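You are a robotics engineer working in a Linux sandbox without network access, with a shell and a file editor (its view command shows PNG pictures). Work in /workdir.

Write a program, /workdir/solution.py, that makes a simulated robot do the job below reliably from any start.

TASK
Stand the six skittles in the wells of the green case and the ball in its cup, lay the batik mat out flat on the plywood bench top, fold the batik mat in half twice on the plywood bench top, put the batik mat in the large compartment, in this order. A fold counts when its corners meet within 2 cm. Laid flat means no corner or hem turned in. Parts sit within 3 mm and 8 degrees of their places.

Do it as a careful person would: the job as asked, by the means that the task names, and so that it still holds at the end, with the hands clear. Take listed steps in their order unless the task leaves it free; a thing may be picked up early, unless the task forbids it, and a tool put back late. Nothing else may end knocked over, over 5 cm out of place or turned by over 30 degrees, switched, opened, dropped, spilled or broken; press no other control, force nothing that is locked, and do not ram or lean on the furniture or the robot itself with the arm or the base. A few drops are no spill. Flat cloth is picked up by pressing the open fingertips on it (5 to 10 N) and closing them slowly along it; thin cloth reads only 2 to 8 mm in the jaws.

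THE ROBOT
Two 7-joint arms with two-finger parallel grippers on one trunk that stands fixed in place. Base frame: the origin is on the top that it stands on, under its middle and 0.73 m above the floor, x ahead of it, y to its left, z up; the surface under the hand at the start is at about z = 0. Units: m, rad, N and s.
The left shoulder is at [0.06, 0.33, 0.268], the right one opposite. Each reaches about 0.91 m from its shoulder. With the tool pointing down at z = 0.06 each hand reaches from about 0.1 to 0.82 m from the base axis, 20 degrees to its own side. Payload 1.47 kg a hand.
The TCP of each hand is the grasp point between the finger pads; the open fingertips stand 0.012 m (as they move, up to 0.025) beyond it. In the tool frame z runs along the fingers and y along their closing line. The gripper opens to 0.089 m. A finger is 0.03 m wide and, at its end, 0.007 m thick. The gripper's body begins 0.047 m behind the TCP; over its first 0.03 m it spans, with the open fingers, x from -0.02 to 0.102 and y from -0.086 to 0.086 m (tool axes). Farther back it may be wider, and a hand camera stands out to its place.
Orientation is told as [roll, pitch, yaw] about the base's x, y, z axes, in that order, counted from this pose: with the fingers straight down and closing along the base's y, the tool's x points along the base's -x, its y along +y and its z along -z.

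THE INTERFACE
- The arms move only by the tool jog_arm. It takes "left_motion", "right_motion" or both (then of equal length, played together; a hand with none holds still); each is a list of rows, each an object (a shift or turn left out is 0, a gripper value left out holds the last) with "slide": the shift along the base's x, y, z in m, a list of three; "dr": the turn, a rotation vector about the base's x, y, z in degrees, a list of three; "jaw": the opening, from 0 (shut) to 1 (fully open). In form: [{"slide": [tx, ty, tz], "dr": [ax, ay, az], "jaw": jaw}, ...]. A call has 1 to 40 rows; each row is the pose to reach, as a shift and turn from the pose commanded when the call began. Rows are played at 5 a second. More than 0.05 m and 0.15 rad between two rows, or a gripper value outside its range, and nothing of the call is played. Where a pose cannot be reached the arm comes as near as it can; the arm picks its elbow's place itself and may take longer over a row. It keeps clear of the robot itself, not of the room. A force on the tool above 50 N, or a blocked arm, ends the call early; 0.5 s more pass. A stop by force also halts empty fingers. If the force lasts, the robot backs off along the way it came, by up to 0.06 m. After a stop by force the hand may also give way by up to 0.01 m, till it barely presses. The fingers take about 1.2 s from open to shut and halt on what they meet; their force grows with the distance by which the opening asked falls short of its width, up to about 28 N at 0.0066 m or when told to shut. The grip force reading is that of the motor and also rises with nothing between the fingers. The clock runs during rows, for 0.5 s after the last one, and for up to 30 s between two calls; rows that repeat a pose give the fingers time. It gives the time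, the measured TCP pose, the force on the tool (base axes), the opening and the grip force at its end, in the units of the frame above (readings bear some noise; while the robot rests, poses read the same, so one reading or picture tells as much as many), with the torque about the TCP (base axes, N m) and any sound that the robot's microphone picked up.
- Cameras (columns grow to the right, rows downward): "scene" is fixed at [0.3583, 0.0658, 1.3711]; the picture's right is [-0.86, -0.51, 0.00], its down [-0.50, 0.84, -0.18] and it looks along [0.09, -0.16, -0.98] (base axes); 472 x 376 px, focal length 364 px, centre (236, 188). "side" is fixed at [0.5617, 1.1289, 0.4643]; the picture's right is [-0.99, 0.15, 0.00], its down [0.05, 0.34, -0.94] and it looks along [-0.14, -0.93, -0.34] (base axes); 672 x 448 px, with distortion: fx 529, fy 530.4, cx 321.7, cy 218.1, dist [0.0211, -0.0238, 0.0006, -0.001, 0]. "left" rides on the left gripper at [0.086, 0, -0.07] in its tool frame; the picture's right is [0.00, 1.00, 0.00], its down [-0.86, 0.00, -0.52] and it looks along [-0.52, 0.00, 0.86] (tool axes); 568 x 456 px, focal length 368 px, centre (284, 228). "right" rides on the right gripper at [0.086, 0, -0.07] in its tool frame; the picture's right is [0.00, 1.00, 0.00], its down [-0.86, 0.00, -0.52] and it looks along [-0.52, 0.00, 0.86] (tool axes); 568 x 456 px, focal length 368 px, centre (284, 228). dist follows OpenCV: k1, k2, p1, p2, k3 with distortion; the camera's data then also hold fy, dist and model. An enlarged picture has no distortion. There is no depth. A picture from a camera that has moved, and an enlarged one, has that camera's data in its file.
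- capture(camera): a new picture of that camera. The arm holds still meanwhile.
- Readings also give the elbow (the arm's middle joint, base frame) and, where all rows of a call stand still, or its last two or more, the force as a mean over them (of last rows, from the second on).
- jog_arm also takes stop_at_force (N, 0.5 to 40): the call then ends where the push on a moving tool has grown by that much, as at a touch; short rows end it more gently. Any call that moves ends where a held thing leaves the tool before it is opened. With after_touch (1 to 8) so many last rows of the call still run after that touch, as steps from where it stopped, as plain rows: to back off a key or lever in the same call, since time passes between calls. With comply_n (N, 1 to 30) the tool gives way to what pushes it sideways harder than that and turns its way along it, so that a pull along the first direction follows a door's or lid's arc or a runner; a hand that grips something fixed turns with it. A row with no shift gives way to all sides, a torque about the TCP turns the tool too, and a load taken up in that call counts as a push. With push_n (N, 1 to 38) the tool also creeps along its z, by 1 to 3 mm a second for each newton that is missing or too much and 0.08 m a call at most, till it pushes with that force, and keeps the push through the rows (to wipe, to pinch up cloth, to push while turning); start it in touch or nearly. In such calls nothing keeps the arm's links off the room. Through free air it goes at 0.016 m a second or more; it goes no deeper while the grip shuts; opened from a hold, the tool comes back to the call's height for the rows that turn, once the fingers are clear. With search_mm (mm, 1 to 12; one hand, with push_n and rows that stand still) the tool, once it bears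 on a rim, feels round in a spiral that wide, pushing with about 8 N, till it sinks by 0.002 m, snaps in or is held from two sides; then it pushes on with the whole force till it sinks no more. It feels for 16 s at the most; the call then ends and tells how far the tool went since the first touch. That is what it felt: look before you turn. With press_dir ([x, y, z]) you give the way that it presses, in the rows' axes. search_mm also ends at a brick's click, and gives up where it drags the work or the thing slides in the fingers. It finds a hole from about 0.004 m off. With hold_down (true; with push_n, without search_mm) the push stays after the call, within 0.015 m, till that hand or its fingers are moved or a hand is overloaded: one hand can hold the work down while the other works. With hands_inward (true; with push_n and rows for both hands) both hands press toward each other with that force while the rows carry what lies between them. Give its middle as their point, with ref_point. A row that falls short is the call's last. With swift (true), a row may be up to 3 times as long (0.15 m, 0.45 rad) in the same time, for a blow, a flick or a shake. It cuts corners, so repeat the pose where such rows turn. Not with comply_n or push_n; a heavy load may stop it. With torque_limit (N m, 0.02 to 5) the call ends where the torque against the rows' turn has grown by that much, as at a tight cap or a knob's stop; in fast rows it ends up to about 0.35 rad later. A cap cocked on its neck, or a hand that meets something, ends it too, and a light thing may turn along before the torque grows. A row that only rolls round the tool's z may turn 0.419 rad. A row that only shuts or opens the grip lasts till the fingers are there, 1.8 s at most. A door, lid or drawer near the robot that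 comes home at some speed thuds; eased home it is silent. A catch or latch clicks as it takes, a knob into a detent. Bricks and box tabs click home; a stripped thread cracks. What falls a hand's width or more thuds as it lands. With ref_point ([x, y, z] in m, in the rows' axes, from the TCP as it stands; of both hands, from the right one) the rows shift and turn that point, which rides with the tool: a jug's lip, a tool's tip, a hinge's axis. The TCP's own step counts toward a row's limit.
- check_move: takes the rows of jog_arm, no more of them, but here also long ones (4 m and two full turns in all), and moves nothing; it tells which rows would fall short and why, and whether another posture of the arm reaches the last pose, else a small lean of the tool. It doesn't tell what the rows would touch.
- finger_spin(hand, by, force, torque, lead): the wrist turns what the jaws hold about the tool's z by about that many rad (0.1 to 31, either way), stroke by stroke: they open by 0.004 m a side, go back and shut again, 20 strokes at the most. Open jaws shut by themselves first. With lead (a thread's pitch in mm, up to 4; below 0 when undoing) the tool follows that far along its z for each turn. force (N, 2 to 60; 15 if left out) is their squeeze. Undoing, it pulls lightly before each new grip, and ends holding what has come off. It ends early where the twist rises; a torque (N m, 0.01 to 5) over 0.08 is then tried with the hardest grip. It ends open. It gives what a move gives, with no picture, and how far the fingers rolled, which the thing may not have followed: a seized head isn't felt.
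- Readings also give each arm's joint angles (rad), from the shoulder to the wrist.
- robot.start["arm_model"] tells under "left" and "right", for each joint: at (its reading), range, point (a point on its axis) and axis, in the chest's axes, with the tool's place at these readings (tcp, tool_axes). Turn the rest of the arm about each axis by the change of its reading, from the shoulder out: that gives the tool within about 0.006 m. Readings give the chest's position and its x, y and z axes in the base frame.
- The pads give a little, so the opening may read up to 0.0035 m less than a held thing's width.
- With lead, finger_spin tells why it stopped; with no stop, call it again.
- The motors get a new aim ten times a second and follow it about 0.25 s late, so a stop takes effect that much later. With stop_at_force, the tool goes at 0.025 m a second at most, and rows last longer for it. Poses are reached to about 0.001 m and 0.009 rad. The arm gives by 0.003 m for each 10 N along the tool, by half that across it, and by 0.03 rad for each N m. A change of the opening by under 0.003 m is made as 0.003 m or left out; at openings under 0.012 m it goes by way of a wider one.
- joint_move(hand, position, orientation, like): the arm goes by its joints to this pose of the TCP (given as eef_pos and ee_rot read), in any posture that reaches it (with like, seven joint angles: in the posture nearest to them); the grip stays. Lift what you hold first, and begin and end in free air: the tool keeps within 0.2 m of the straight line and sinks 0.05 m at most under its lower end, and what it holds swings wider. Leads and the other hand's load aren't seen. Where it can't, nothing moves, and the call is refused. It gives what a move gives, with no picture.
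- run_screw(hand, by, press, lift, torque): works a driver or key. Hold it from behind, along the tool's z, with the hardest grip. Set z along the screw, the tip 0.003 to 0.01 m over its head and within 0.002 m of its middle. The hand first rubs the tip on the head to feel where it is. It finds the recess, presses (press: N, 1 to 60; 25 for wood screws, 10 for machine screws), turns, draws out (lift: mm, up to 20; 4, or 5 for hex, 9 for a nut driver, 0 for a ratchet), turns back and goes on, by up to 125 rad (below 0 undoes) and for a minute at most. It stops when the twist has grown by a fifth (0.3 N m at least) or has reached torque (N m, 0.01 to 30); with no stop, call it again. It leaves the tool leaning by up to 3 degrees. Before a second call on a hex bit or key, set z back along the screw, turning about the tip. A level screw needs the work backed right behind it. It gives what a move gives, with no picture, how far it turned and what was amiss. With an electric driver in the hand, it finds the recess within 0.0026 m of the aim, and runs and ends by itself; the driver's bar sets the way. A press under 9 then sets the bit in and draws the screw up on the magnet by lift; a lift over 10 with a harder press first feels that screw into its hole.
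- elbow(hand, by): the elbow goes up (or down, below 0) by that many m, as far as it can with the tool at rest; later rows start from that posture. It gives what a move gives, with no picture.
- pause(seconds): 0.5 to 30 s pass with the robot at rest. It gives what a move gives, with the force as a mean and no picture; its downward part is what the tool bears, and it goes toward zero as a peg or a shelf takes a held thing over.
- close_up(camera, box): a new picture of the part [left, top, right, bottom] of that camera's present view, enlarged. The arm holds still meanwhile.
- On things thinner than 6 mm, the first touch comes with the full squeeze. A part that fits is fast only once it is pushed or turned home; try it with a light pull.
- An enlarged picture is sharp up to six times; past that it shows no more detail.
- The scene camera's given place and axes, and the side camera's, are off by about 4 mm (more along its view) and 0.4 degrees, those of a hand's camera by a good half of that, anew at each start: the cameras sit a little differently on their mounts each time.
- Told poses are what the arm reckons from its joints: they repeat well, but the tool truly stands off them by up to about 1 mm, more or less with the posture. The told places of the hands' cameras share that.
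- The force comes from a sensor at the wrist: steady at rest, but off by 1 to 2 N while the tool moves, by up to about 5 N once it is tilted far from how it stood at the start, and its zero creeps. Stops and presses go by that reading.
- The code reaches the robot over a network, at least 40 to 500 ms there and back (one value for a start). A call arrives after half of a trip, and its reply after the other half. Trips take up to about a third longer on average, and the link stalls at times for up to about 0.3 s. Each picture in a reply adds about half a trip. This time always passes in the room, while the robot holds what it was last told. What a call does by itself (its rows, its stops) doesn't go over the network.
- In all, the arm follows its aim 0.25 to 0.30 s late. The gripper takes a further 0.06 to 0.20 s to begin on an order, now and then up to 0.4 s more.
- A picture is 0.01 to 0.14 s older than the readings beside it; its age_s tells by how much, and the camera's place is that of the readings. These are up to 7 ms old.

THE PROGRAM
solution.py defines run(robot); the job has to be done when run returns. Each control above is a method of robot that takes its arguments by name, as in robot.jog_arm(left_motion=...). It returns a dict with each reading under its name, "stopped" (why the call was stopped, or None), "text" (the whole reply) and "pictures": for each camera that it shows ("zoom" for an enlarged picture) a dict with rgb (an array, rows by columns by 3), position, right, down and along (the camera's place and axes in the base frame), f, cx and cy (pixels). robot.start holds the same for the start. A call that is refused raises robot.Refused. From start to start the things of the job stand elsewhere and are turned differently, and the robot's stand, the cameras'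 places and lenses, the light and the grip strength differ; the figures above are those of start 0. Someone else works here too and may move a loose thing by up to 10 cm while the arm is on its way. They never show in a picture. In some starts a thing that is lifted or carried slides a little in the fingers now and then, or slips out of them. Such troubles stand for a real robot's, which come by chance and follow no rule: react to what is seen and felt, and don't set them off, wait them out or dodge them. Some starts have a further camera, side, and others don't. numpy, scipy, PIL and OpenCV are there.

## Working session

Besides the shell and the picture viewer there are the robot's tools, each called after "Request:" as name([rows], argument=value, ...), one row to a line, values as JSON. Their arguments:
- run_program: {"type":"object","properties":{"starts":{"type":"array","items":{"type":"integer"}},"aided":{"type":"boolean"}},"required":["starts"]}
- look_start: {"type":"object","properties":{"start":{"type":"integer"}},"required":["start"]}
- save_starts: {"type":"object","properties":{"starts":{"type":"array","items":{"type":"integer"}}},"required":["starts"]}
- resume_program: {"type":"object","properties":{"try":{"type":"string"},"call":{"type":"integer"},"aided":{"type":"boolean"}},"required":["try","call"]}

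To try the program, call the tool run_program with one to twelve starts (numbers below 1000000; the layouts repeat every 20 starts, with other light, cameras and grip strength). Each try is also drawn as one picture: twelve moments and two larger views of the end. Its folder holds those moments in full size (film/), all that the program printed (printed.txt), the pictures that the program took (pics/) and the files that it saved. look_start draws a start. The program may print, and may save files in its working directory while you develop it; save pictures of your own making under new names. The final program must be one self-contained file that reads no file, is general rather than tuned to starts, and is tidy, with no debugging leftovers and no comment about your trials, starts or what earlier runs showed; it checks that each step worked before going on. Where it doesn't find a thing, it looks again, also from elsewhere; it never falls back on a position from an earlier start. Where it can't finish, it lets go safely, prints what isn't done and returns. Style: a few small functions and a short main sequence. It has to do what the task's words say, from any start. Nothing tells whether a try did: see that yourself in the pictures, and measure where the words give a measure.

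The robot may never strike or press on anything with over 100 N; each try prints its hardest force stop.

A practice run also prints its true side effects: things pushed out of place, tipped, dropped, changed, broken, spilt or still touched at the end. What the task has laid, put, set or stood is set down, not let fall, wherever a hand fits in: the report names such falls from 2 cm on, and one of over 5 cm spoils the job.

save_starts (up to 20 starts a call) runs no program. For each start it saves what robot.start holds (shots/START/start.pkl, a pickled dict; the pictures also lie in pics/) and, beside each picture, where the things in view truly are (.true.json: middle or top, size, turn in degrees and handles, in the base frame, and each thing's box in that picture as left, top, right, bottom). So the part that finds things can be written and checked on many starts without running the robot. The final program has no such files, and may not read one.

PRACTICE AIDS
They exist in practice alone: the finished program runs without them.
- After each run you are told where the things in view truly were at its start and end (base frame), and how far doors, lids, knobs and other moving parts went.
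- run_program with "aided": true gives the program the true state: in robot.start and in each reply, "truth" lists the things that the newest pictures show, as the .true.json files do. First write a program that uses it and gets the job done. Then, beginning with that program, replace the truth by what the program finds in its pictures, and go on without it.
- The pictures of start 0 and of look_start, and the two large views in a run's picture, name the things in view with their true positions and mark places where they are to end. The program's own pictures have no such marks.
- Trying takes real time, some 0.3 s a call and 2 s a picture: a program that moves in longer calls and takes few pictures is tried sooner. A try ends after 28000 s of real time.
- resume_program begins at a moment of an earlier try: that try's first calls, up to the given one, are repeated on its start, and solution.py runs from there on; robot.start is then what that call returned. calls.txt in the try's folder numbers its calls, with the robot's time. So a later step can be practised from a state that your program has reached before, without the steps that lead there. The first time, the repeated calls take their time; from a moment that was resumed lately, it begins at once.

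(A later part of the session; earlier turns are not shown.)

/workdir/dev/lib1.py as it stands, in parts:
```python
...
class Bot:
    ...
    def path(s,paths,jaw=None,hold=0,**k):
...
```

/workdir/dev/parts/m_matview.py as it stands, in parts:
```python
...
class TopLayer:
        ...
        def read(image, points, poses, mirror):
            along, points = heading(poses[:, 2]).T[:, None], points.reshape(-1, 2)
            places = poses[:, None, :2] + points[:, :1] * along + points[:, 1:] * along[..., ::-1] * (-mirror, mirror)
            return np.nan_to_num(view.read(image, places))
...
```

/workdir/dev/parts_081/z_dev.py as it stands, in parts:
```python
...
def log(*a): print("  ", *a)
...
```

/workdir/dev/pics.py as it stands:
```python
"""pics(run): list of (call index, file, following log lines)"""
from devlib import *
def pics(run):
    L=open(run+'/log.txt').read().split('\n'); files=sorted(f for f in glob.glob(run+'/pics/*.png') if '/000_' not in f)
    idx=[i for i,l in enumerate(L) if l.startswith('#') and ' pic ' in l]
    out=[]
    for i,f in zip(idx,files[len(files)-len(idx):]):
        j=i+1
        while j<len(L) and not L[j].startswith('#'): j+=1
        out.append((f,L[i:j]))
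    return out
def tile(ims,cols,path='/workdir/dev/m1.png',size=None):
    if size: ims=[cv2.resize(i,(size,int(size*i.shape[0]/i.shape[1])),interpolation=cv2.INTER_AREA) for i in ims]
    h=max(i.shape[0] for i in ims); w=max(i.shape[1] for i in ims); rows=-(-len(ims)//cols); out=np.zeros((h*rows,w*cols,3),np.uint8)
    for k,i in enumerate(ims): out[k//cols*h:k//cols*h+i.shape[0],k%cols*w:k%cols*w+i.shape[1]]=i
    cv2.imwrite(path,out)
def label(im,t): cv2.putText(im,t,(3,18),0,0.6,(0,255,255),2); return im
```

View /workdir/runs/082_start9/film.png

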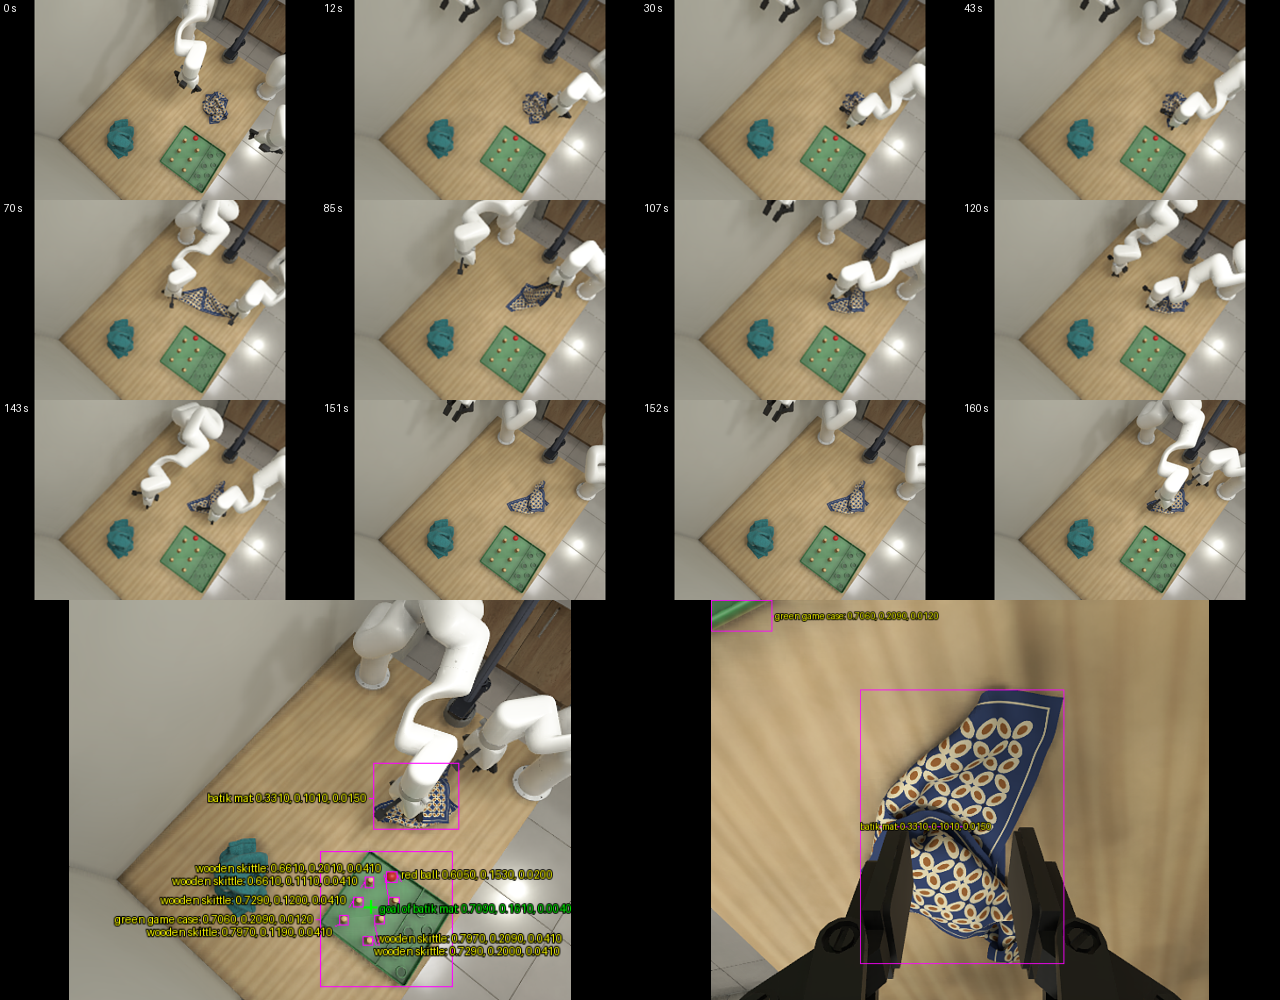

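```bash
cd /workdir; for s in 134 136; do awk '/step1 sides/{buf=""} {buf=buf"\n"$0} /step2 sides/{print buf; exit}' runs/081_start$s/log.txt | grep -v "^    area" | cut -c1-200 | head -48; done
```

```text
   step1 sides [145 411] area 0.504 flaws [ 1  1 12  2] 11 true [[70, 204, 1], [67, -202, 6], [65, -211, 9], [52, 189, 1]] gaps [ 10  24 391 400 406 415]
   call 342
   MAT  [[0.363, 0.108, 0.001], [0.535, -0.26, 0.006], [0.537, -0.269, 0.009], [0.353, 0.086, 0.001]] open 0.5 top 0.015 {}
   top 0 [ 1. -1.]
   top 0 [1. 1.]
   top 0 [1. 1.]
   top 0 [ 1. -1.]
#343 t603.3 joint R [0.324 0.075 0.19 ] r[   0    0 -155] F[0.0, -0.3, -0.1] o39.9 c0.02 s0.8
#344 t604.5 elbow R [0.324 0.075 0.19 ] r[   0    0 -154] F[0.1, -0.4, -0.5] o39.9 c0.08 s0.5
#345 t605.3 jog_a R [0.323 0.075 0.17 ] r[   0    0 -155] F[0.2, -0.3, -0.2] o39.9 c0.07 s0.5
#346 pic {'camera': 'right'}
   take right [0.299 0.079] -> [0.294 0.072] -65 0.0 False
#347 t607.1 jog_a R [0.318 0.068 0.057] r[   0    0 -155] F[-0.8, -0.2, -0.8] o44.7 c0.04 s0.6
#348 t609.7 jog_a R [0.317 0.07  0.03 ] r[   2    0 -155] F[-0.1, -0.3, -0.2] o44.7 c0.02 s0.6
#349 t611.3 jog_a R [0.317 0.07  0.024] r[   2    0 -154] F[-2.0, -2.0, 7.5] o45.1 c0.02 s0.6
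#350 t614.6 jog_a R [0.326 0.056 0.026] r[   3    0 -154] F[-1.3, 1.3, 7.5] o11.5 c0.02 s0.6
#351 t615.4 jog_a R [0.324 0.053 0.043] r[   0    0 -155] F[-0.2, -0.1, -0.2] o11.5 c0.04 s0.6
#352 t616.9 jog_a R [ 0.354 -0.01   0.11 ] r[   0    0 -155] F[0.0, 0.0, -0.3] o11.5 c0.08 s0.5
#353 pic {'camera': 'right'}
   behind 0.0
   MAT lifted [[0.4, 0.02, 0.11], [0.536, -0.259, 0.006], [0.537, -0.268, 0.009], [0.378, 0.016, 0.08]] open 0.41 top 0.11 {}
#354 t618.0 jog_a R [ 0.364 -0.027  0.122] r[   0    0 -155] F[0.0, -0.5, -0.3] o11.5 c0.09 s0.5
#355 t619.1 elbow R [ 0.363 -0.027  0.122] r[   0    0 -155] F[-0.1, -0.2, -0.3] o11.5 c0.04 s0.7
#356 t620.6 jog_a R [ 0.398 -0.096  0.17 ] r[   0    0 -155] F[-0.2, -0.3, -0.3] o11.5 c0.06 s0.7
#357 pic {'camera': 'scene', 'box': [212, 118, 382, 254]}
#358 t622.1 jog_a R [ 0.427 -0.158  0.16 ] r[   0    0 -155] F[-0.2, -0.2, -0.4] o11.5 c0.08 s0.6
#359 pic {'camera': 'right'}
   take right [ 0.471 -0.3  ] -> [ 0.471 -0.301] 115 0.0 False
#360 t623.6 jog_a R [ 0.444 -0.191  0.114] r[   0    0 -155] F[0.0, -0.4, -0.1] o11.5 c0.11 s0.5
#361 t624.4 jog_a R [ 0.445 -0.194  0.107] r[   0    0 -155] F[-0.2, -0.4, -0.3] o11.5 c0.11 s0.5
#362 t625.6 elbow R [ 0.446 -0.194  0.107] r[   0    0 -155] F[0.0, -0.4, -0.2] o11.5 c0.07 s0.7
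#363 t627.0 jog_a R [ 0.453 -0.209  0.075] r[   0    0 -155] F[-0.3, -0.4, -0.3] o11.5 c0.09 s0.7
#364 pic {'camera': 'scene', 'box': [212, 118, 382, 254]}
   crease 1 0.055 0.03645928586635569 0.04184061547929399
#365 t628.5 jog_a R [ 0.463 -0.234  0.075] r[   0    0 -154] F[0.0, -0.3, -0.2] o11.5 c0.10 s0.7
#366 pic {'camera': 'scene', 'box': [212, 118, 382, 254]}
   crease 1 0.028 0.029924055355911156 0.035305384968849454
#367 t630.2 jog_a R [ 0.474 -0.256  0.075] r[   0    0 -154] F[-0.2, -0.2, -0.3] o11.5 c0.11 s0.7
#368 pic {'camera': 'scene', 'box': [212, 118, 382, 254]}
   crease 1 0.002999999999999999 0.02100228384158424 0.02638361345452254
#369 t631.2 jog_a R [ 0.476 -0.258  0.075] r[   0    0 -154] F[-0.4, -0.1, -0.2] o11.5 c0.12 s0.7
#370 pic {'camera': 'scene', 'box': [212, 118, 382, 254]}
   crease 1 0.0 0.022463893023119103 0.027845222636057404
#371 t633.5 jog_a R [ 0.476 -0.258  0.075] r[   0    0 -154] F[-0.3, -0.3, -0.1] o44.7 c0.12 s0.7
#372 t634.8 jog_a R [ 0.476 -0.258  0.19 ] r[   0    0 -154] F[0.0, -0.3, -0.2] o44.7 c0.09 s0.7
#373 t637.5 joint R [ 0.501 -0.349  0.64 ] r[  0  63 180] F[-0.6, -0.2, 1.1] o44.7 c0.06 s0.7
#374 pic {'camera': 'scene'}

   step1 sides [143 418] area 0.503 flaws [ 0  8  3 15] 12 true [[69, -213, 4], [63, 202, 4], [50, 214, 1], [70, -195, 19]] gaps [ 18  23 397 410 415 427]
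   call 351
   MAT  [[0.578, -0.234, 0.004], [0.402, 0.142, 0.004], [0.385, 0.147, 0.001], [0.572, -0.217, 0.019]] open 0.51 top 0.019 {}
   top 0 [ 1. 13.]
   top 0 [11.  2.]
   top 0 [11.  2.]
   top 0 [ 1. 13.]
#352 t682.1 joint R [ 0.526 -0.238  0.189] r[   0    0 -156] F[0.9, 0.6, 0.1] o40.3 c0.13 s0.6
#353 t683.2 jog_a R [ 0.528 -0.238  0.17 ] r[   0    0 -156] F[0.5, 0.1, -0.1] o40.3 c0.14 s0.6
#354 pic {'camera': 'right'}
   take right [ 0.514 -0.259] -> [ 0.512 -0.259] 114 0.0 False
#355 t685.4 jog_a R [ 0.524 -0.24   0.059] r[   0    0 -156] F[0.6, 0.0, 0.1] o45.6 c0.15 s0.6
#356 t687.3 jog_a R [ 0.524 -0.238  0.03 ] r[  -2    0 -156] F[0.6, 0.2, 0.2] o45.6 c0.15 s0.6
#357 t689.2 jog_a R [ 0.525 -0.238  0.024] r[  -2    0 -156] F[-1.7, -0.6, 7.7] o46.0 c0.15 s0.6
#358 t697.2 jog_a R [ 0.518 -0.222  0.026] r[  -3    1 -156] F[0.5, -1.6, 6.8] o4.4 c0.16 s0.6
#359 t698.2 jog_a R [ 0.517 -0.221  0.044] r[   0    0 -155] F[0.4, 0.3, -0.3] o3.6 c0.15 s0.6
#360 t699.9 jog_a R [ 0.487 -0.157  0.11 ] r[   0    0 -155] F[0.6, -0.2, -0.4] o3.6 c0.11 s0.6
#361 pic {'camera': 'right'}
   behind 0.0
   MAT lifted [[0.533, -0.165, 0.086], [0.404, 0.14, 0.004], [0.387, 0.146, 0.001], [0.522, -0.119, 0.106]] open 0.41 top 0.113 {}
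#362 t702.3 jog_a R [ 0.448 -0.066  0.17 ] r[   0    0 -156] F[0.7, -0.2, -0.3] o3.6 c0.07 s0.6
#363 pic {'camera': 'scene', 'box': [193, 79, 356, 209]}
#364 t704.2 jog_a R [ 0.419 -0.001  0.16 ] r[   0    0 -155] F[0.6, -0.1, 0.2] o3.6 c0.05 s0.7
#365 pic {'camera': 'right'}
   take right [0.339 0.122] -> [0.335 0.125] -66 0.0 False
#366 t706.1 jog_a R [0.402 0.032 0.116] r[   0    0 -156] F[0.9, 0.3, -0.1] o3.6 c0.04 s0.7
#367 t708.1 jog_a R [0.392 0.051 0.074] r[   0    0 -155] F[0.5, 0.0, -0.3] o3.6 c0.03 s0.7
#368 pic {'camera': 'scene', 'box': [193, 79, 356, 209]}
   crease -1 0.055 0.00878150484400064 0.012122489508629593
#369 t710.0 elbow R [0.392 0.051 0.074] r[   0    0 -155] F[0.6, 0.1, -0.3] o3.6 c0.06 s0.6
#370 t711.4 jog_a R [0.382 0.076 0.075] r[   0    0 -155] F[0.8, 0.0, -0.4] o3.6 c0.05 s0.6
#371 pic {'camera': 'scene', 'box': [193, 79, 356, 209]}
   crease -1 0.028 -0.0005846251406581331 0.002756359523970821
#372 t713.0 jog_a R [0.38  0.079 0.076] r[   0    0 -155] F[0.6, 0.0, -0.3] o3.6 c0.05 s0.6
#373 pic {'camera': 'scene', 'box': [193, 79, 356, 209]}
   crease -1 0.023314188809249604 -0.0017969201456124722 0.001544064519016482
#374 t714.5 jog_a R [0.379 0.082 0.075] r[   0    0 -155] F[0.6, 0.2, -0.3] o3.6 c0.05 s0.6
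#375 pic {'camera': 'scene', 'box': [193, 79, 356, 209]}
   crease -1 0.020689279126921586 -0.0032044800264337324 0.0001365046381952219
#376 t717.2 jog_a R [0.379 0.082 0.075] r[   0    0 -155] F[0.6, 0.0, -0.1] o44.7 c0.05 s0.6
#377 t718.7 jog_a R [0.379 0.082 0.19 ] r[   0    0 -155] F[0.5, 0.1, -0.1] o44.7 c0.07 s0.6
#378 t721.4 joint R [ 0.5   -0.35   0.641] r[   0   63 -180] F[0.9, 0.1, -0.8] o44.7 c0.05 s0.6
#379 pic {'camera': 'scene'}
#380 pic {'camera': 'scene', 'box': [214, 86, 393, 229]}
   MAT  [[0.437, 0.096, 0.009], [0.404, 0.142, 0.001], [0.386, 0.147, 0.001], [0.387, 0.13, 0.005]] open 0.26 top 0.047 {}
   top 8 [42.  3.]
   MAT  [[0.437, 0.096, 0.009], [0.404, 0.142, 0.001], [0.386, 0.147, 0.001], [0.387, 0.13, 0.005]] open 0.26 top 0.047 {}
```

```bash
cd /workdir; python3 - <<'E'
import glob,re
for run in sorted(glob.glob('runs/07[0-9]_*')+glob.glob('runs/069_*')+glob.glob('runs/081_*')):
    try: L=open(run+'/log.txt').read().split('\n')
    except: continue
    out=[]
    for i,l in enumerate(L):
        if l.startswith('   behind'):
            o=re.findall(r' o(\S+)',[x for x in L[:i] if 'jog_a' in x][-1])[0]
            m=[x for x in L[i:] if x.startswith('   MARK r')][:1]; g=[x for x in L[i:] if x.startswith('   step2')][:1]
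            out.append(f"o{o} b{l.split()[1][:4]} r{m[0].split('[')[0].split()[2:] if m else ''}{m[0].split('[')[1][:-2] if m else ''} G{g[0].split('gaps')[1].split()[-1][:-1] if g else ''}")
    if out: print(run[5:],out)
E
python3 - <<'E'
import sys; sys.path.insert(0,'/workdir/dev')
from pics import *
P=pics('/workdir/runs/081_start134'); ims=[]
for f,l in P:
    n=int(l[0].split()[0][1:])
    if 346<=n<=376 and "'scene'}" not in l[0]: ims.append(label(cv2.imread(f),str(n)))
tile(ims,5,size=380)
E
```

```text
069_start100 ["o2.8 b0.10 r['24']-1. 11. G31"]
069_start101 ["o5.6 b0.0 r['0'] 7. -4. G15"]
069_start102 ["o4.5 b0.0 r['15']-12. -10. G26"]
069_start103 ["o4.0 b0.0 r['20']-23.   8. G32", "o3.2 b0.0 r['0']21. -0. G30"]
069_start104 ["o4.7 b0.0 r['0']1. 6. G22"]
069_start105 ["o3.2 b0.0 r['0']12. -5. G29"]
069_start106 ["o5.2 b0.0 r['0'] 6. -1. G18"]
069_start107 ["o3.2 b0.0 r['13']-3.  2. G15"]
069_start108 ["o4.3 b0.0 r['3']11.  2. G35"]
069_start109 ["o6.3 b0.0 r['0'] 5. -2. G23"]
069_start110 ["o3.9 b0.0 r['1'] 6. 10. G14"]
069_start111 ["o7.3 b0.0 r['0']5. 5. G12"]
070_start30 ['o9.5 b0.98 r G', 'o3.6 b0.0 r G']
071_start103 ['o3.2 b0.0 r G']
072_start105 ['o3.2 b0.0 r G']
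073_start110 ['o5.9 b0.0 r G']
077_start103 ["o3.6 b0.0 r['0']2. 5. G14"]
078_start112 ["o3.5 b0.0 r['13'] 3. 14. G164"]
078_start113 ["o10.8 b1.0 r['0']7. 8. G15", "o9.7 b1.0 r['0']7. 8. G15", "o4.3 b0.0 r['0']7. 8. G15", "o3.2 b0.0 r['0'] 5. -5. G42"]
078_start115 ["o6.2 b0.0 r['0']10.  6. G18"]
078_start116 ['o3.5 b0.0 r G']
078_start117 ["o9.2 b0.0 r['0']6. 9. G13"]
078_start118 ['o3.2 b0.0 r G']
078_start119 ["o3.1 b0.0 r['0']7. 7. G30"]
078_start120 ["o10.7 b1.0 r['0']6. 4. G14", "o4.7 b0.0 r['0']6. 4. G14"]
078_start121 ["o8.1 b0.0 r['0']5. 6. G11"]
078_start122 ["o3.6 b0.0 r['0']11.  4. G16", "o9.7 b0.0 r['10']-102.    2. G170"]
078_start123 ["o10.4 b0.95 r['4']11.  5. G15", "o11.2 b0.86 r['4']11.  5. G15", "o9.6 b0.86 r['4']11.  5. G15", "o4.4 b0.0 r['4']11.  5. G15"]
081_start128 ["o4.0 b0.0 r['0']8. 2. G29"]
081_start129 ["o4.8 b0.0 r['5']24.  2. G48"]
081_start131 ["o3.6 b0.0 r['0']10.  6. G17"]
081_start133 ["o11.7 b0.99 r['0']7. 5. G20", "o11.7 b0.83 r['0']7. 5. G20", "o11.7 b1.0 r['0']7. 5. G20", "o5.9 b0.0 r['0']7. 5. G20"]
081_start134 ["o11.5 b0.0 r['9']-105.    5. G150"]
081_start136 ["o3.6 b0.0 r['8']42.  3. G22"]
081_start137 ["o6.4 b0.0 r['0']6. 6. G9"]
081_start139 ["o10.8 b0.96 r['0'] 6. -2. G12", "o6.8 b0.0 r['0'] 6. -2. G12"]
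```

View /workdir/dev/m1.png

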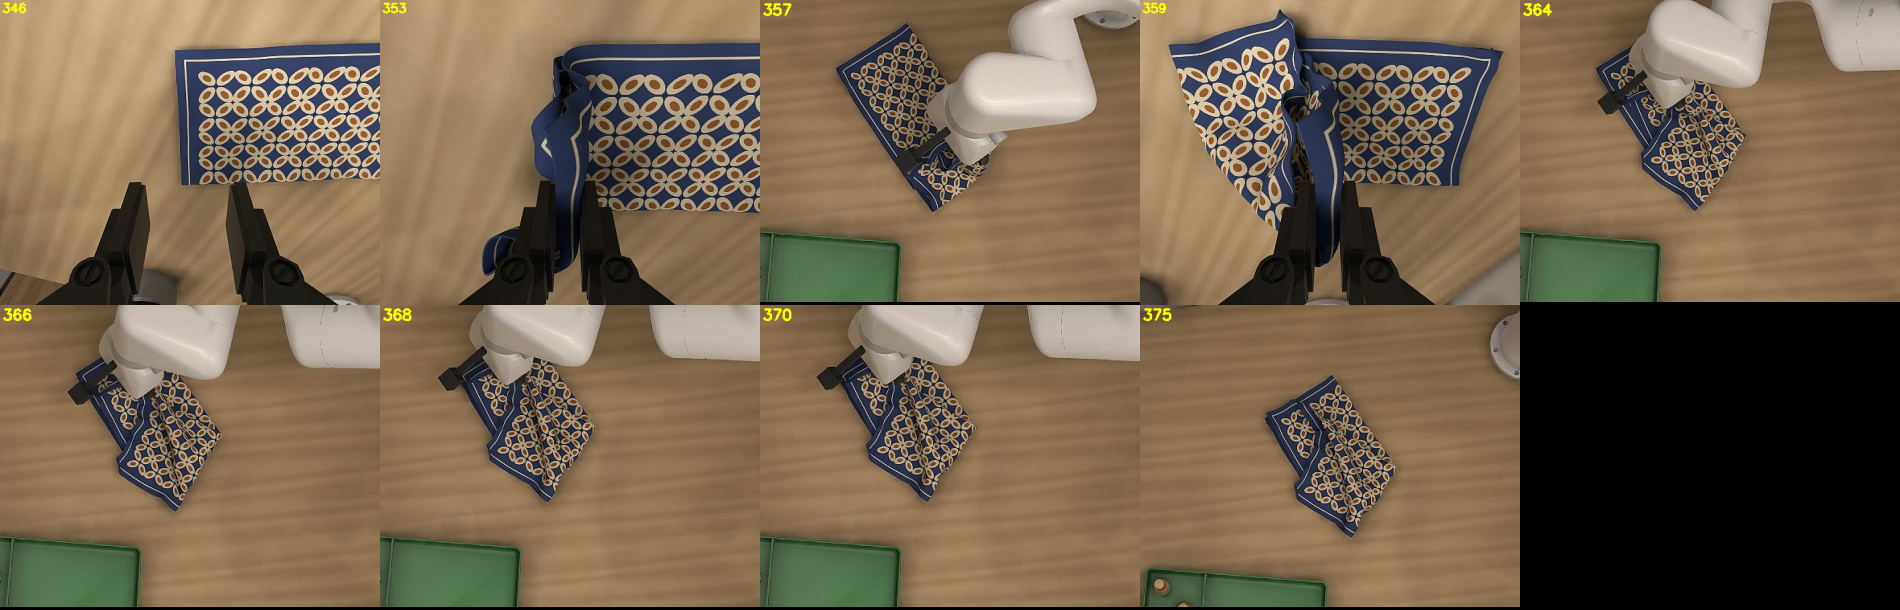

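```bash
cd /workdir; wc -l dev/parts/*; cat dev/parts/a_head.py dev/parts/b_arm.py
```

```text
    84 dev/parts/a_head.py
   275 dev/parts/b_arm.py
    87 dev/parts/c_view.py
    66 dev/parts/d_bench.py
   145 dev/parts/e_caseview.py
   238 dev/parts/f_kit.py
   298 dev/parts/m_matview.py
   245 dev/parts/n_cloth.py
   150 dev/parts/o_spread.py
    91 dev/parts/p_fold.py
   117 dev/parts/q_pack.py
    44 dev/parts/r_main.py
    87 dev/parts/z_dev.py
  1927 total
import contextlib
import itertools

import cv2
import numpy as np
from scipy import ndimage, optimize
from scipy.spatial.transform import Rotation

HANDS = ("left", "right")
SIDE = {"left": 1, "right": -1}
OTHER = {"left": "right", "right": "left"}
UP = np.array([0.0, 0.0, 1.0])
RIGHT_ANGLE = np.pi / 2
FINGERS_DOWN = np.diag([-1.0, 1.0, -1.0])
FULL_OPENING = 0.0888
FINGERTIP = 0.0245                    # how far the nearly shut fingers reach beyond the TCP
WALL_Y = -0.465                       # the right arm stays on this side of the wall
POLE = np.array([-0.1, 0.0])          # the pole between the arms, at the height of the elbows
SAFE_Z = 0.19                         # a TCP at this height passes over everything on the bench
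PARKING = {"left": (0.38, 0.48, 0.48), "right": (0.5, -0.35, 0.64)}


class Trouble(Exception):
    """A step did not work out."""


# ---------------------------------------------------------------- geometry

def unit(v):
    return np.asarray(v, float) / max(np.linalg.norm(v), 1e-12)


def heading(angle):
    return np.array([np.cos(angle), np.sin(angle)])


def bearing(v):
    return np.arctan2(v[1], v[0])


def left_of(v):
    return np.array([-v[1], v[0]])


def wrap(angle):
    return (angle + np.pi) % (2 * np.pi) - np.pi


def at(xy, z):
    return np.array([xy[0], xy[1], z])


def gap(a, b):
    return float(np.linalg.norm(np.asarray(a) - b))


def turn(vector):
    return cv2.Rodrigues(np.asarray(vector, float))[0]


def turn_between(a, b):
    return Rotation.from_matrix(b @ a.T).as_rotvec()


def tool(camera_side, lean=0.0, toward=0.0):
    """Tool axes: the camera on the given bearing, the fingers leaning toward a bearing."""
    return turn(at(-lean * left_of(heading(toward)), 0)) @ turn(UP * (camera_side + np.pi)) @ FINGERS_DOWN


def between(a, b, step, twist=0.13):
    """How many rows it takes from pose a to pose b."""
    return max(1, int(np.ceil(max(gap(a[0], b[0]) / step, np.linalg.norm(turn_between(a[1], b[1])) / twist))))


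def line(a, b, rows):
    spin = turn_between(a[1], b[1])
    return [(a[0] + (b[0] - a[0]) * t, turn(spin * t) @ a[1]) for t in np.arange(1, rows + 1) / rows]


def row(a, b, width=None):
    """A row of a call that begins at pose a and reaches pose b."""
    jaw = {} if width is None else {"jaw": float(np.clip(width / FULL_OPENING, 0, 1))}
    return {"slide": (b[0] - a[0]).tolist(), "dr": np.degrees(turn_between(a[1], b[1])).tolist(), **jaw}



# ---------------------------------------------------------------- the arms

class Arm:
    """Kinematics of one arm, to foresee its posture along a move."""

    def __init__(self, start, hand):
        model, chest = start["arm_model"][hand], np.array(start["chest position"])
        self.zero, self.range = np.array(model["at"]), np.array(model["range"])
        self.points, self.axes = model["point"] + chest, np.array([unit(a) for a in model["axis"]])
        self.tcp, self.tool_axes = model["tcp"] + chest, np.array(model["tool_axes"]).T
        self.shoulder = self.points[0]
        self.swivels = (0.65, 0.85, 0.5, 1.05, 0.25) if hand == "right" else (0.0, 0.3, -0.3)

    def outward(self, p):
        return bearing(p[:2] - self.shoulder[:2])

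    def twist(self, p, camera_side):
        """How far the wrist is turned from the middle of its range with the camera on this bearing."""
        return wrap(camera_side - self.outward(p) + self.swivels[0])

    def radius(self, p):
        return np.linalg.norm(np.asarray(p)[..., :2] - self.shoulder[:2], axis=-1)

    def leaning(self, place, axes):
        """A pose with the tool leaning outward as far as the arm needs to reach it."""
        for lean in np.radians(np.arange(0, 61, 3)):
            leant = turn(at(-lean * left_of(heading(self.outward(place))), 0)) @ axes
            if gap(place - 0.25 * leant[:, 2], self.shoulder) < 0.705:
                break
        return place, leant

    def forward(self, q):
        rot, shift, points, axes = np.eye(3), np.zeros(3), np.zeros((7, 3)), np.zeros((7, 3))
        for i in range(7):
            points[i], axes[i] = rot @ self.points[i] + shift, rot @ self.axes[i]
            step = turn(axes[i] * (q[i] - self.zero[i]))
            rot, shift = step @ rot, step @ (shift - points[i]) + points[i]
        return rot @ self.tcp + shift, rot @ self.tool_axes, points, axes

    def solve(self, q, pose, swivel=None):
        """The joint angles nearest to q for a pose, with the elbow swung left by swivel; or None."""
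        q = np.array(q, float)
        for _ in range(40):
            p, rot, points, axes = self.forward(q)
            error = np.r_[pose[0] - p, turn_between(rot, pose[1])]
            jacobian = np.vstack([np.cross(axes, p - points).T, axes.T])
            if swivel is not None:
                reach, upper = unit(points[4] - points[0]), points[3] - points[0]
                side = unit(np.cross(UP, reach))
                error = np.r_[error, np.linalg.norm(np.cross(reach, upper)) * np.sin(swivel) - side @ upper]
                jacobian = np.vstack([jacobian, np.r_[np.cross(axes[:3], points[3] - points[:3]) @ side, np.zeros(4)]])
            if np.abs(error[:6]).max() < 3e-4 and np.abs(error).max() < 3e-3:
                return q
            change = jacobian.T @ np.linalg.solve(jacobian @ jacobian.T + 1e-4 * np.eye(len(error)), error)
            q += change * min(1.0, 0.4 / np.abs(change).max())
        return None

    def swivel(self, q):
        """How far the elbow is swung to the left of its highest place."""
        points = self.forward(q)[2]
        reach, upper = unit(points[4] - points[0]), points[3] - points[0]
        side = unit(np.cross(UP, reach))
        return np.arctan2(side @ upper, np.cross(reach, side) @ upper)

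    def strayed(self, q):
        """Whether the right elbow has drifted toward the wall or the pole."""
        swivel = self.swivel(q)
        return self.swivels[0] and (swivel < 0.48 or swivel > 0.7 and gap(self.forward(q)[2][3, :2], POLE) < 0.17)

    def tucked(self, q):
        """The posture with a strayed elbow swung back, else q itself."""
        if self.strayed(q):
            better = self.solve(q, self.forward(q)[:2], 0.7 if self.swivel(q) < 0.6 else 0.53)
            if self.sound(better):
                return better
        return q

    def clearance(self, q):
        """How far the arm's links stay from the wall, the pole and the things on the bench."""
        _, _, points, axes = self.forward(q)
        knuckle = points[4] + axes[4] * ((points[3] - points[4]) @ axes[4])
        widest = min(min(points[3, 1], knuckle[1]) - 0.07 * axes[3, 1], points[4, 1] - 0.05 * axes[5, 1]) - 0.055
        return min(widest - WALL_Y, points[3, 2] - 0.2, gap(points[3, :2], POLE) - 0.14)

    def sound(self, q, margin=0.0):
        if q is None or q[3] < 0.6 or min((q - self.range[:, 0]).min(), (self.range[:, 1] - q).min()) < 0.08:
            return False
        return self.clearance(q) > margin

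    def follow(self, q, poses, margin=0.0):
        """The posture after the arm has followed these poses from q, or None if it can't."""
        for pose in poses:
            q = self.solve(self.tucked(q), pose)
            if not self.sound(q, margin):
                return None
        return q

    def rows_till_tuck(self, q, poses):
        """How many of these poses the arm can follow before its elbow needs seeing to."""
        for rows, pose in enumerate(poses, 1):
            q = self.solve(q, pose)
            if q is None or self.strayed(q):
                return rows
        return len(poses)

    def postures(self, pose, now):
        """Sound elbow-up postures for a pose, the preferred ones first."""
        wrist = pose[0] - 0.25 * pose[1][:, 2]
        if gap(wrist, self.shoulder) > 0.73:
            return
        seed = np.array([np.sign(self.axes[0, 2]) * self.outward(wrist), 0.1, 0, 1.8, 0, 1.25, 0])
        _, rot, _, axes = self.forward(seed)
        seed[6] = np.arctan2(np.cross(rot[:, 0], pose[1][:, 0]) @ axes[6], rot[:, 0] @ pose[1][:, 0])
        for swivel in self.swivels:
            q = self.solve(seed, pose, swivel)
            if q is not None:
                twins = [np.r_[wrap(t[:3]), t[3:6], wrap(t[6])] for t in (q, np.r_[q[0] + np.pi, -q[1], q[2] + np.pi, q[3:]])]
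                yield from sorted(filter(self.sound, twins), key=lambda t: gap(t, now))

    def posture(self, pose, now, then=()):
        """A posture for a pose that is safely reached from `now` and lets the poses in `then` follow, or None."""
        least = min(self.clearance(now), 0) - 0.002
        safe = [q for q in self.postures(pose, now)
                if all(self.clearance(now + t * (q - now)) > least for t in np.linspace(0, 1, 12))]
        return next((q for margin in (0.02, 0) for q in safe if self.follow(q, then, margin) is not None), None)


class Rig:
    """The robot: its latest readings, checked moves and pictures."""

    def __init__(self, robot):
        self.robot, self.now = robot, robot.start
        self.arms = {hand: Arm(robot.start, hand) for hand in HANDS}
        self.scene = robot.start["pictures"]["scene"]
        self.errors = {"scene": np.zeros(3), **{hand: sideways_error(robot.start["pictures"][hand]) for hand in HANDS}}

    def pose(self, hand):
        return (np.array(self.now[hand + "_eef_pos"]),
                Rotation.from_euler("xyz", self.now[hand + "_ee_rot"]).as_matrix() @ FINGERS_DOWN)

    def place(self, hand):
        return self.pose(hand)[0]

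    def joints(self, hand):
        return np.array(self.now[hand + "_joint angles"])

    def opening(self, hand):
        return self.now[hand + "_opening"]

    def order(self, name, **arguments):
        try:
            reply = getattr(self.robot, name)(**arguments)
        except self.robot.Refused as refusal:
            raise Trouble(f"{name} was refused: {refusal}")
        if "left_eef_pos" in reply:
            self.now = reply
        return reply

    def picture(self, camera):
        return remount(self.order("capture", camera=camera)["pictures"][camera], self.errors[camera])

    def close_up(self, place, radius):
        """An enlarged scene picture of a round patch of the bench."""
        size = np.array(self.scene["rgb"].shape[1::-1])
        rim = project(self.scene, [at(place + radius * heading(a), 0) for a in np.arange(0, 6.28, 0.5)])
        half = size / 2 * min(1.0, (np.ptp(rim, axis=0) / size).max())
        middle = np.clip((rim.min(0) + rim.max(0)) / 2, half, size - half)
        box = np.r_[middle - half, middle + half].round().astype(int).tolist()
        return remount(self.order("close_up", camera="scene", box=box)["pictures"]["zoom"], self.errors["scene"])

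    def jaws(self, widths, rows=1, rest=0, poses=None, **options):
        """Take the fingers to {hand: opening} in even steps, then rest. The hands follow {hand: pose for an opening}."""
        motions = {}
        for hand, width in widths.items():
            steps = np.r_[np.linspace(self.opening(hand), width, rows + 1), [width] * rest]
            path = [poses[hand](step) if poses else self.pose(hand) for step in steps]
            motions[hand + "_motion"] = [row(path[0], pose, step) for pose, step in zip(path[1:], steps[1:])]
        return not self.order("jog_arm", **motions, **options)["stopped"]

    def tuck(self, hand):
        """Swing a strayed elbow back, with the tool at rest."""
        arm, q = self.arms[hand], self.joints(hand)
        rise = arm.forward(arm.tucked(q))[2][3, 2] - arm.forward(q)[2][3, 2]
        if arm.strayed(q) and arm.swivel(q) < 0.08:
            self.swing(hand, self.pose(hand))
        elif abs(rise) > 0.01:
            self.order("elbow", hand=hand, by=float(rise))

    def swing(self, hand, pose, then=()):
        """Go by the joints through free air, into a posture that suits the poses that come next."""
        q = self.arms[hand].posture(pose, self.joints(hand), then)
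        if q is None:
            raise Trouble(f"the {hand} hand can't reach {np.round(pose[0], 2)}")
        angles = Rotation.from_matrix(pose[1] @ FINGERS_DOWN).as_euler("xyz")
        try:
            self.order("joint_move", hand=hand, position=pose[0].tolist(), orientation=angles.tolist(), like=q.tolist())
        except Trouble:
            log("refused", hand, pose[0], self.place(OTHER[hand])); tick("R")
            if gap(self.place(hand), pose[0]) < 0.01:
                raise
            self.go({hand: pose})
        if gap(self.place(hand), pose[0]) > 0.01:
            raise Trouble(f"the {hand} hand was held up on its way")

    def paths(self, waypoints, step):
        """One pose a row for each hand, along straight lines through waypoints {hand: (place, axes)}."""
        here = {hand: self.pose(hand) for hand in HANDS if any(hand in w for w in waypoints)}
        paths = {hand: [] for hand in here}
        for waypoint in waypoints:
            goal = {hand: tuple(old if new is None else np.array(new, float)
                                for old, new in zip(here[hand], waypoint.get(hand, (None, None)))) for hand in here}
            rows = max(between(here[hand], goal[hand], step) for hand in here)
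            for hand in here:
                paths[hand] += line(here[hand], goal[hand], rows)
            here = goal
        return paths

    def move(self, *waypoints, step=0.04, width=None, **options):
        """Move along straight lines; tells whether the hands got there unstopped."""
        paths = self.paths(waypoints, step)
        for hand, path in paths.items():
            low = self.place(hand)[2] < 0.09
            if self.arms[hand].follow(self.joints(hand), path, -0.01 * low) is None:
                if low:
                    raise Trouble(f"the {hand} arm can't follow its path")
                self.swing(hand, self.pose(hand), path)
        while any(paths.values()):
            for hand in paths:
                self.tuck(hand)
            rows = min(self.arms[hand].rows_till_tuck(self.joints(hand), path[:40]) for hand, path in paths.items())
            motions = {hand + "_motion": [row(self.pose(hand), pose, width) for pose in path[:rows]]
                       for hand, path in paths.items()}
            reply = self.order("jog_arm", **motions, **options)
            if reply["stopped"] or any(gap(self.place(hand), path[rows - 1][0]) > 0.008 for hand, path in paths.items()):
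                return False
            paths = {hand: path[rows:] for hand, path in paths.items()}
        return True

    def go(self, *waypoints, **options):
        """A move that must not be stopped."""
        if not self.move(*waypoints, **options):
            raise Trouble(f"a move ended early ({self.now.get('stopped') or 'it fell short'})")

    def rise(self, hands, z):
        low = {hand: self.arms[hand].leaning(at(self.place(hand), z), self.pose(hand)[1])
               for hand in hands if self.place(hand)[2] < z - 0.01}
        if low:
            self.go(low)

    def aside(self, hand, place):
        """That place, or one a little aside if the other hand is near: a move by the joints needs more room."""
        away = place - self.place(OTHER[hand])
        aside = place + at(max(0.23 - np.linalg.norm(away), 0) * unit(away[:2]), 0)
        return aside if self.arms[hand].radius(aside) > 0.26 else place

    def travel(self, goals, then=None, width=None):
        """Take empty hands over everything on the bench to {hand: (place, axes)}, ready for the poses in `then`."""
        self.rise(goals, SAFE_Z)
        if width is not None and len(goals) == 2:
            self.jaws(dict.fromkeys(goals, width), 2)
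        for hand, (place, axes) in goals.items():
            start, over = self.aside(hand, self.place(hand)), self.aside(hand, at(place, max(place[2], SAFE_Z)))
            if gap(start, self.place(hand)) > 0.01:
                self.move({hand: (start, None)})
            pose = self.arms[hand].leaning(over, axes) if place[2] < SAFE_Z else (over, axes)
            self.swing(hand, pose, [(place, axes), *(then or {}).get(hand, [])])
        if width is not None or any(place[2] < SAFE_Z for place, _ in goals.values()):
            self.go(goals, width=width)

    def park(self, *hands):
        """Hold the hands high and to the sides, out of the scene camera's way."""
        goals = {hand: (np.array(PARKING[hand]), tool(0.0, 1.1)) for hand in hands}
        self.travel({hand: goal for hand, goal in goals.items() if gap(self.place(hand), goal[0]) > 0.02})
```

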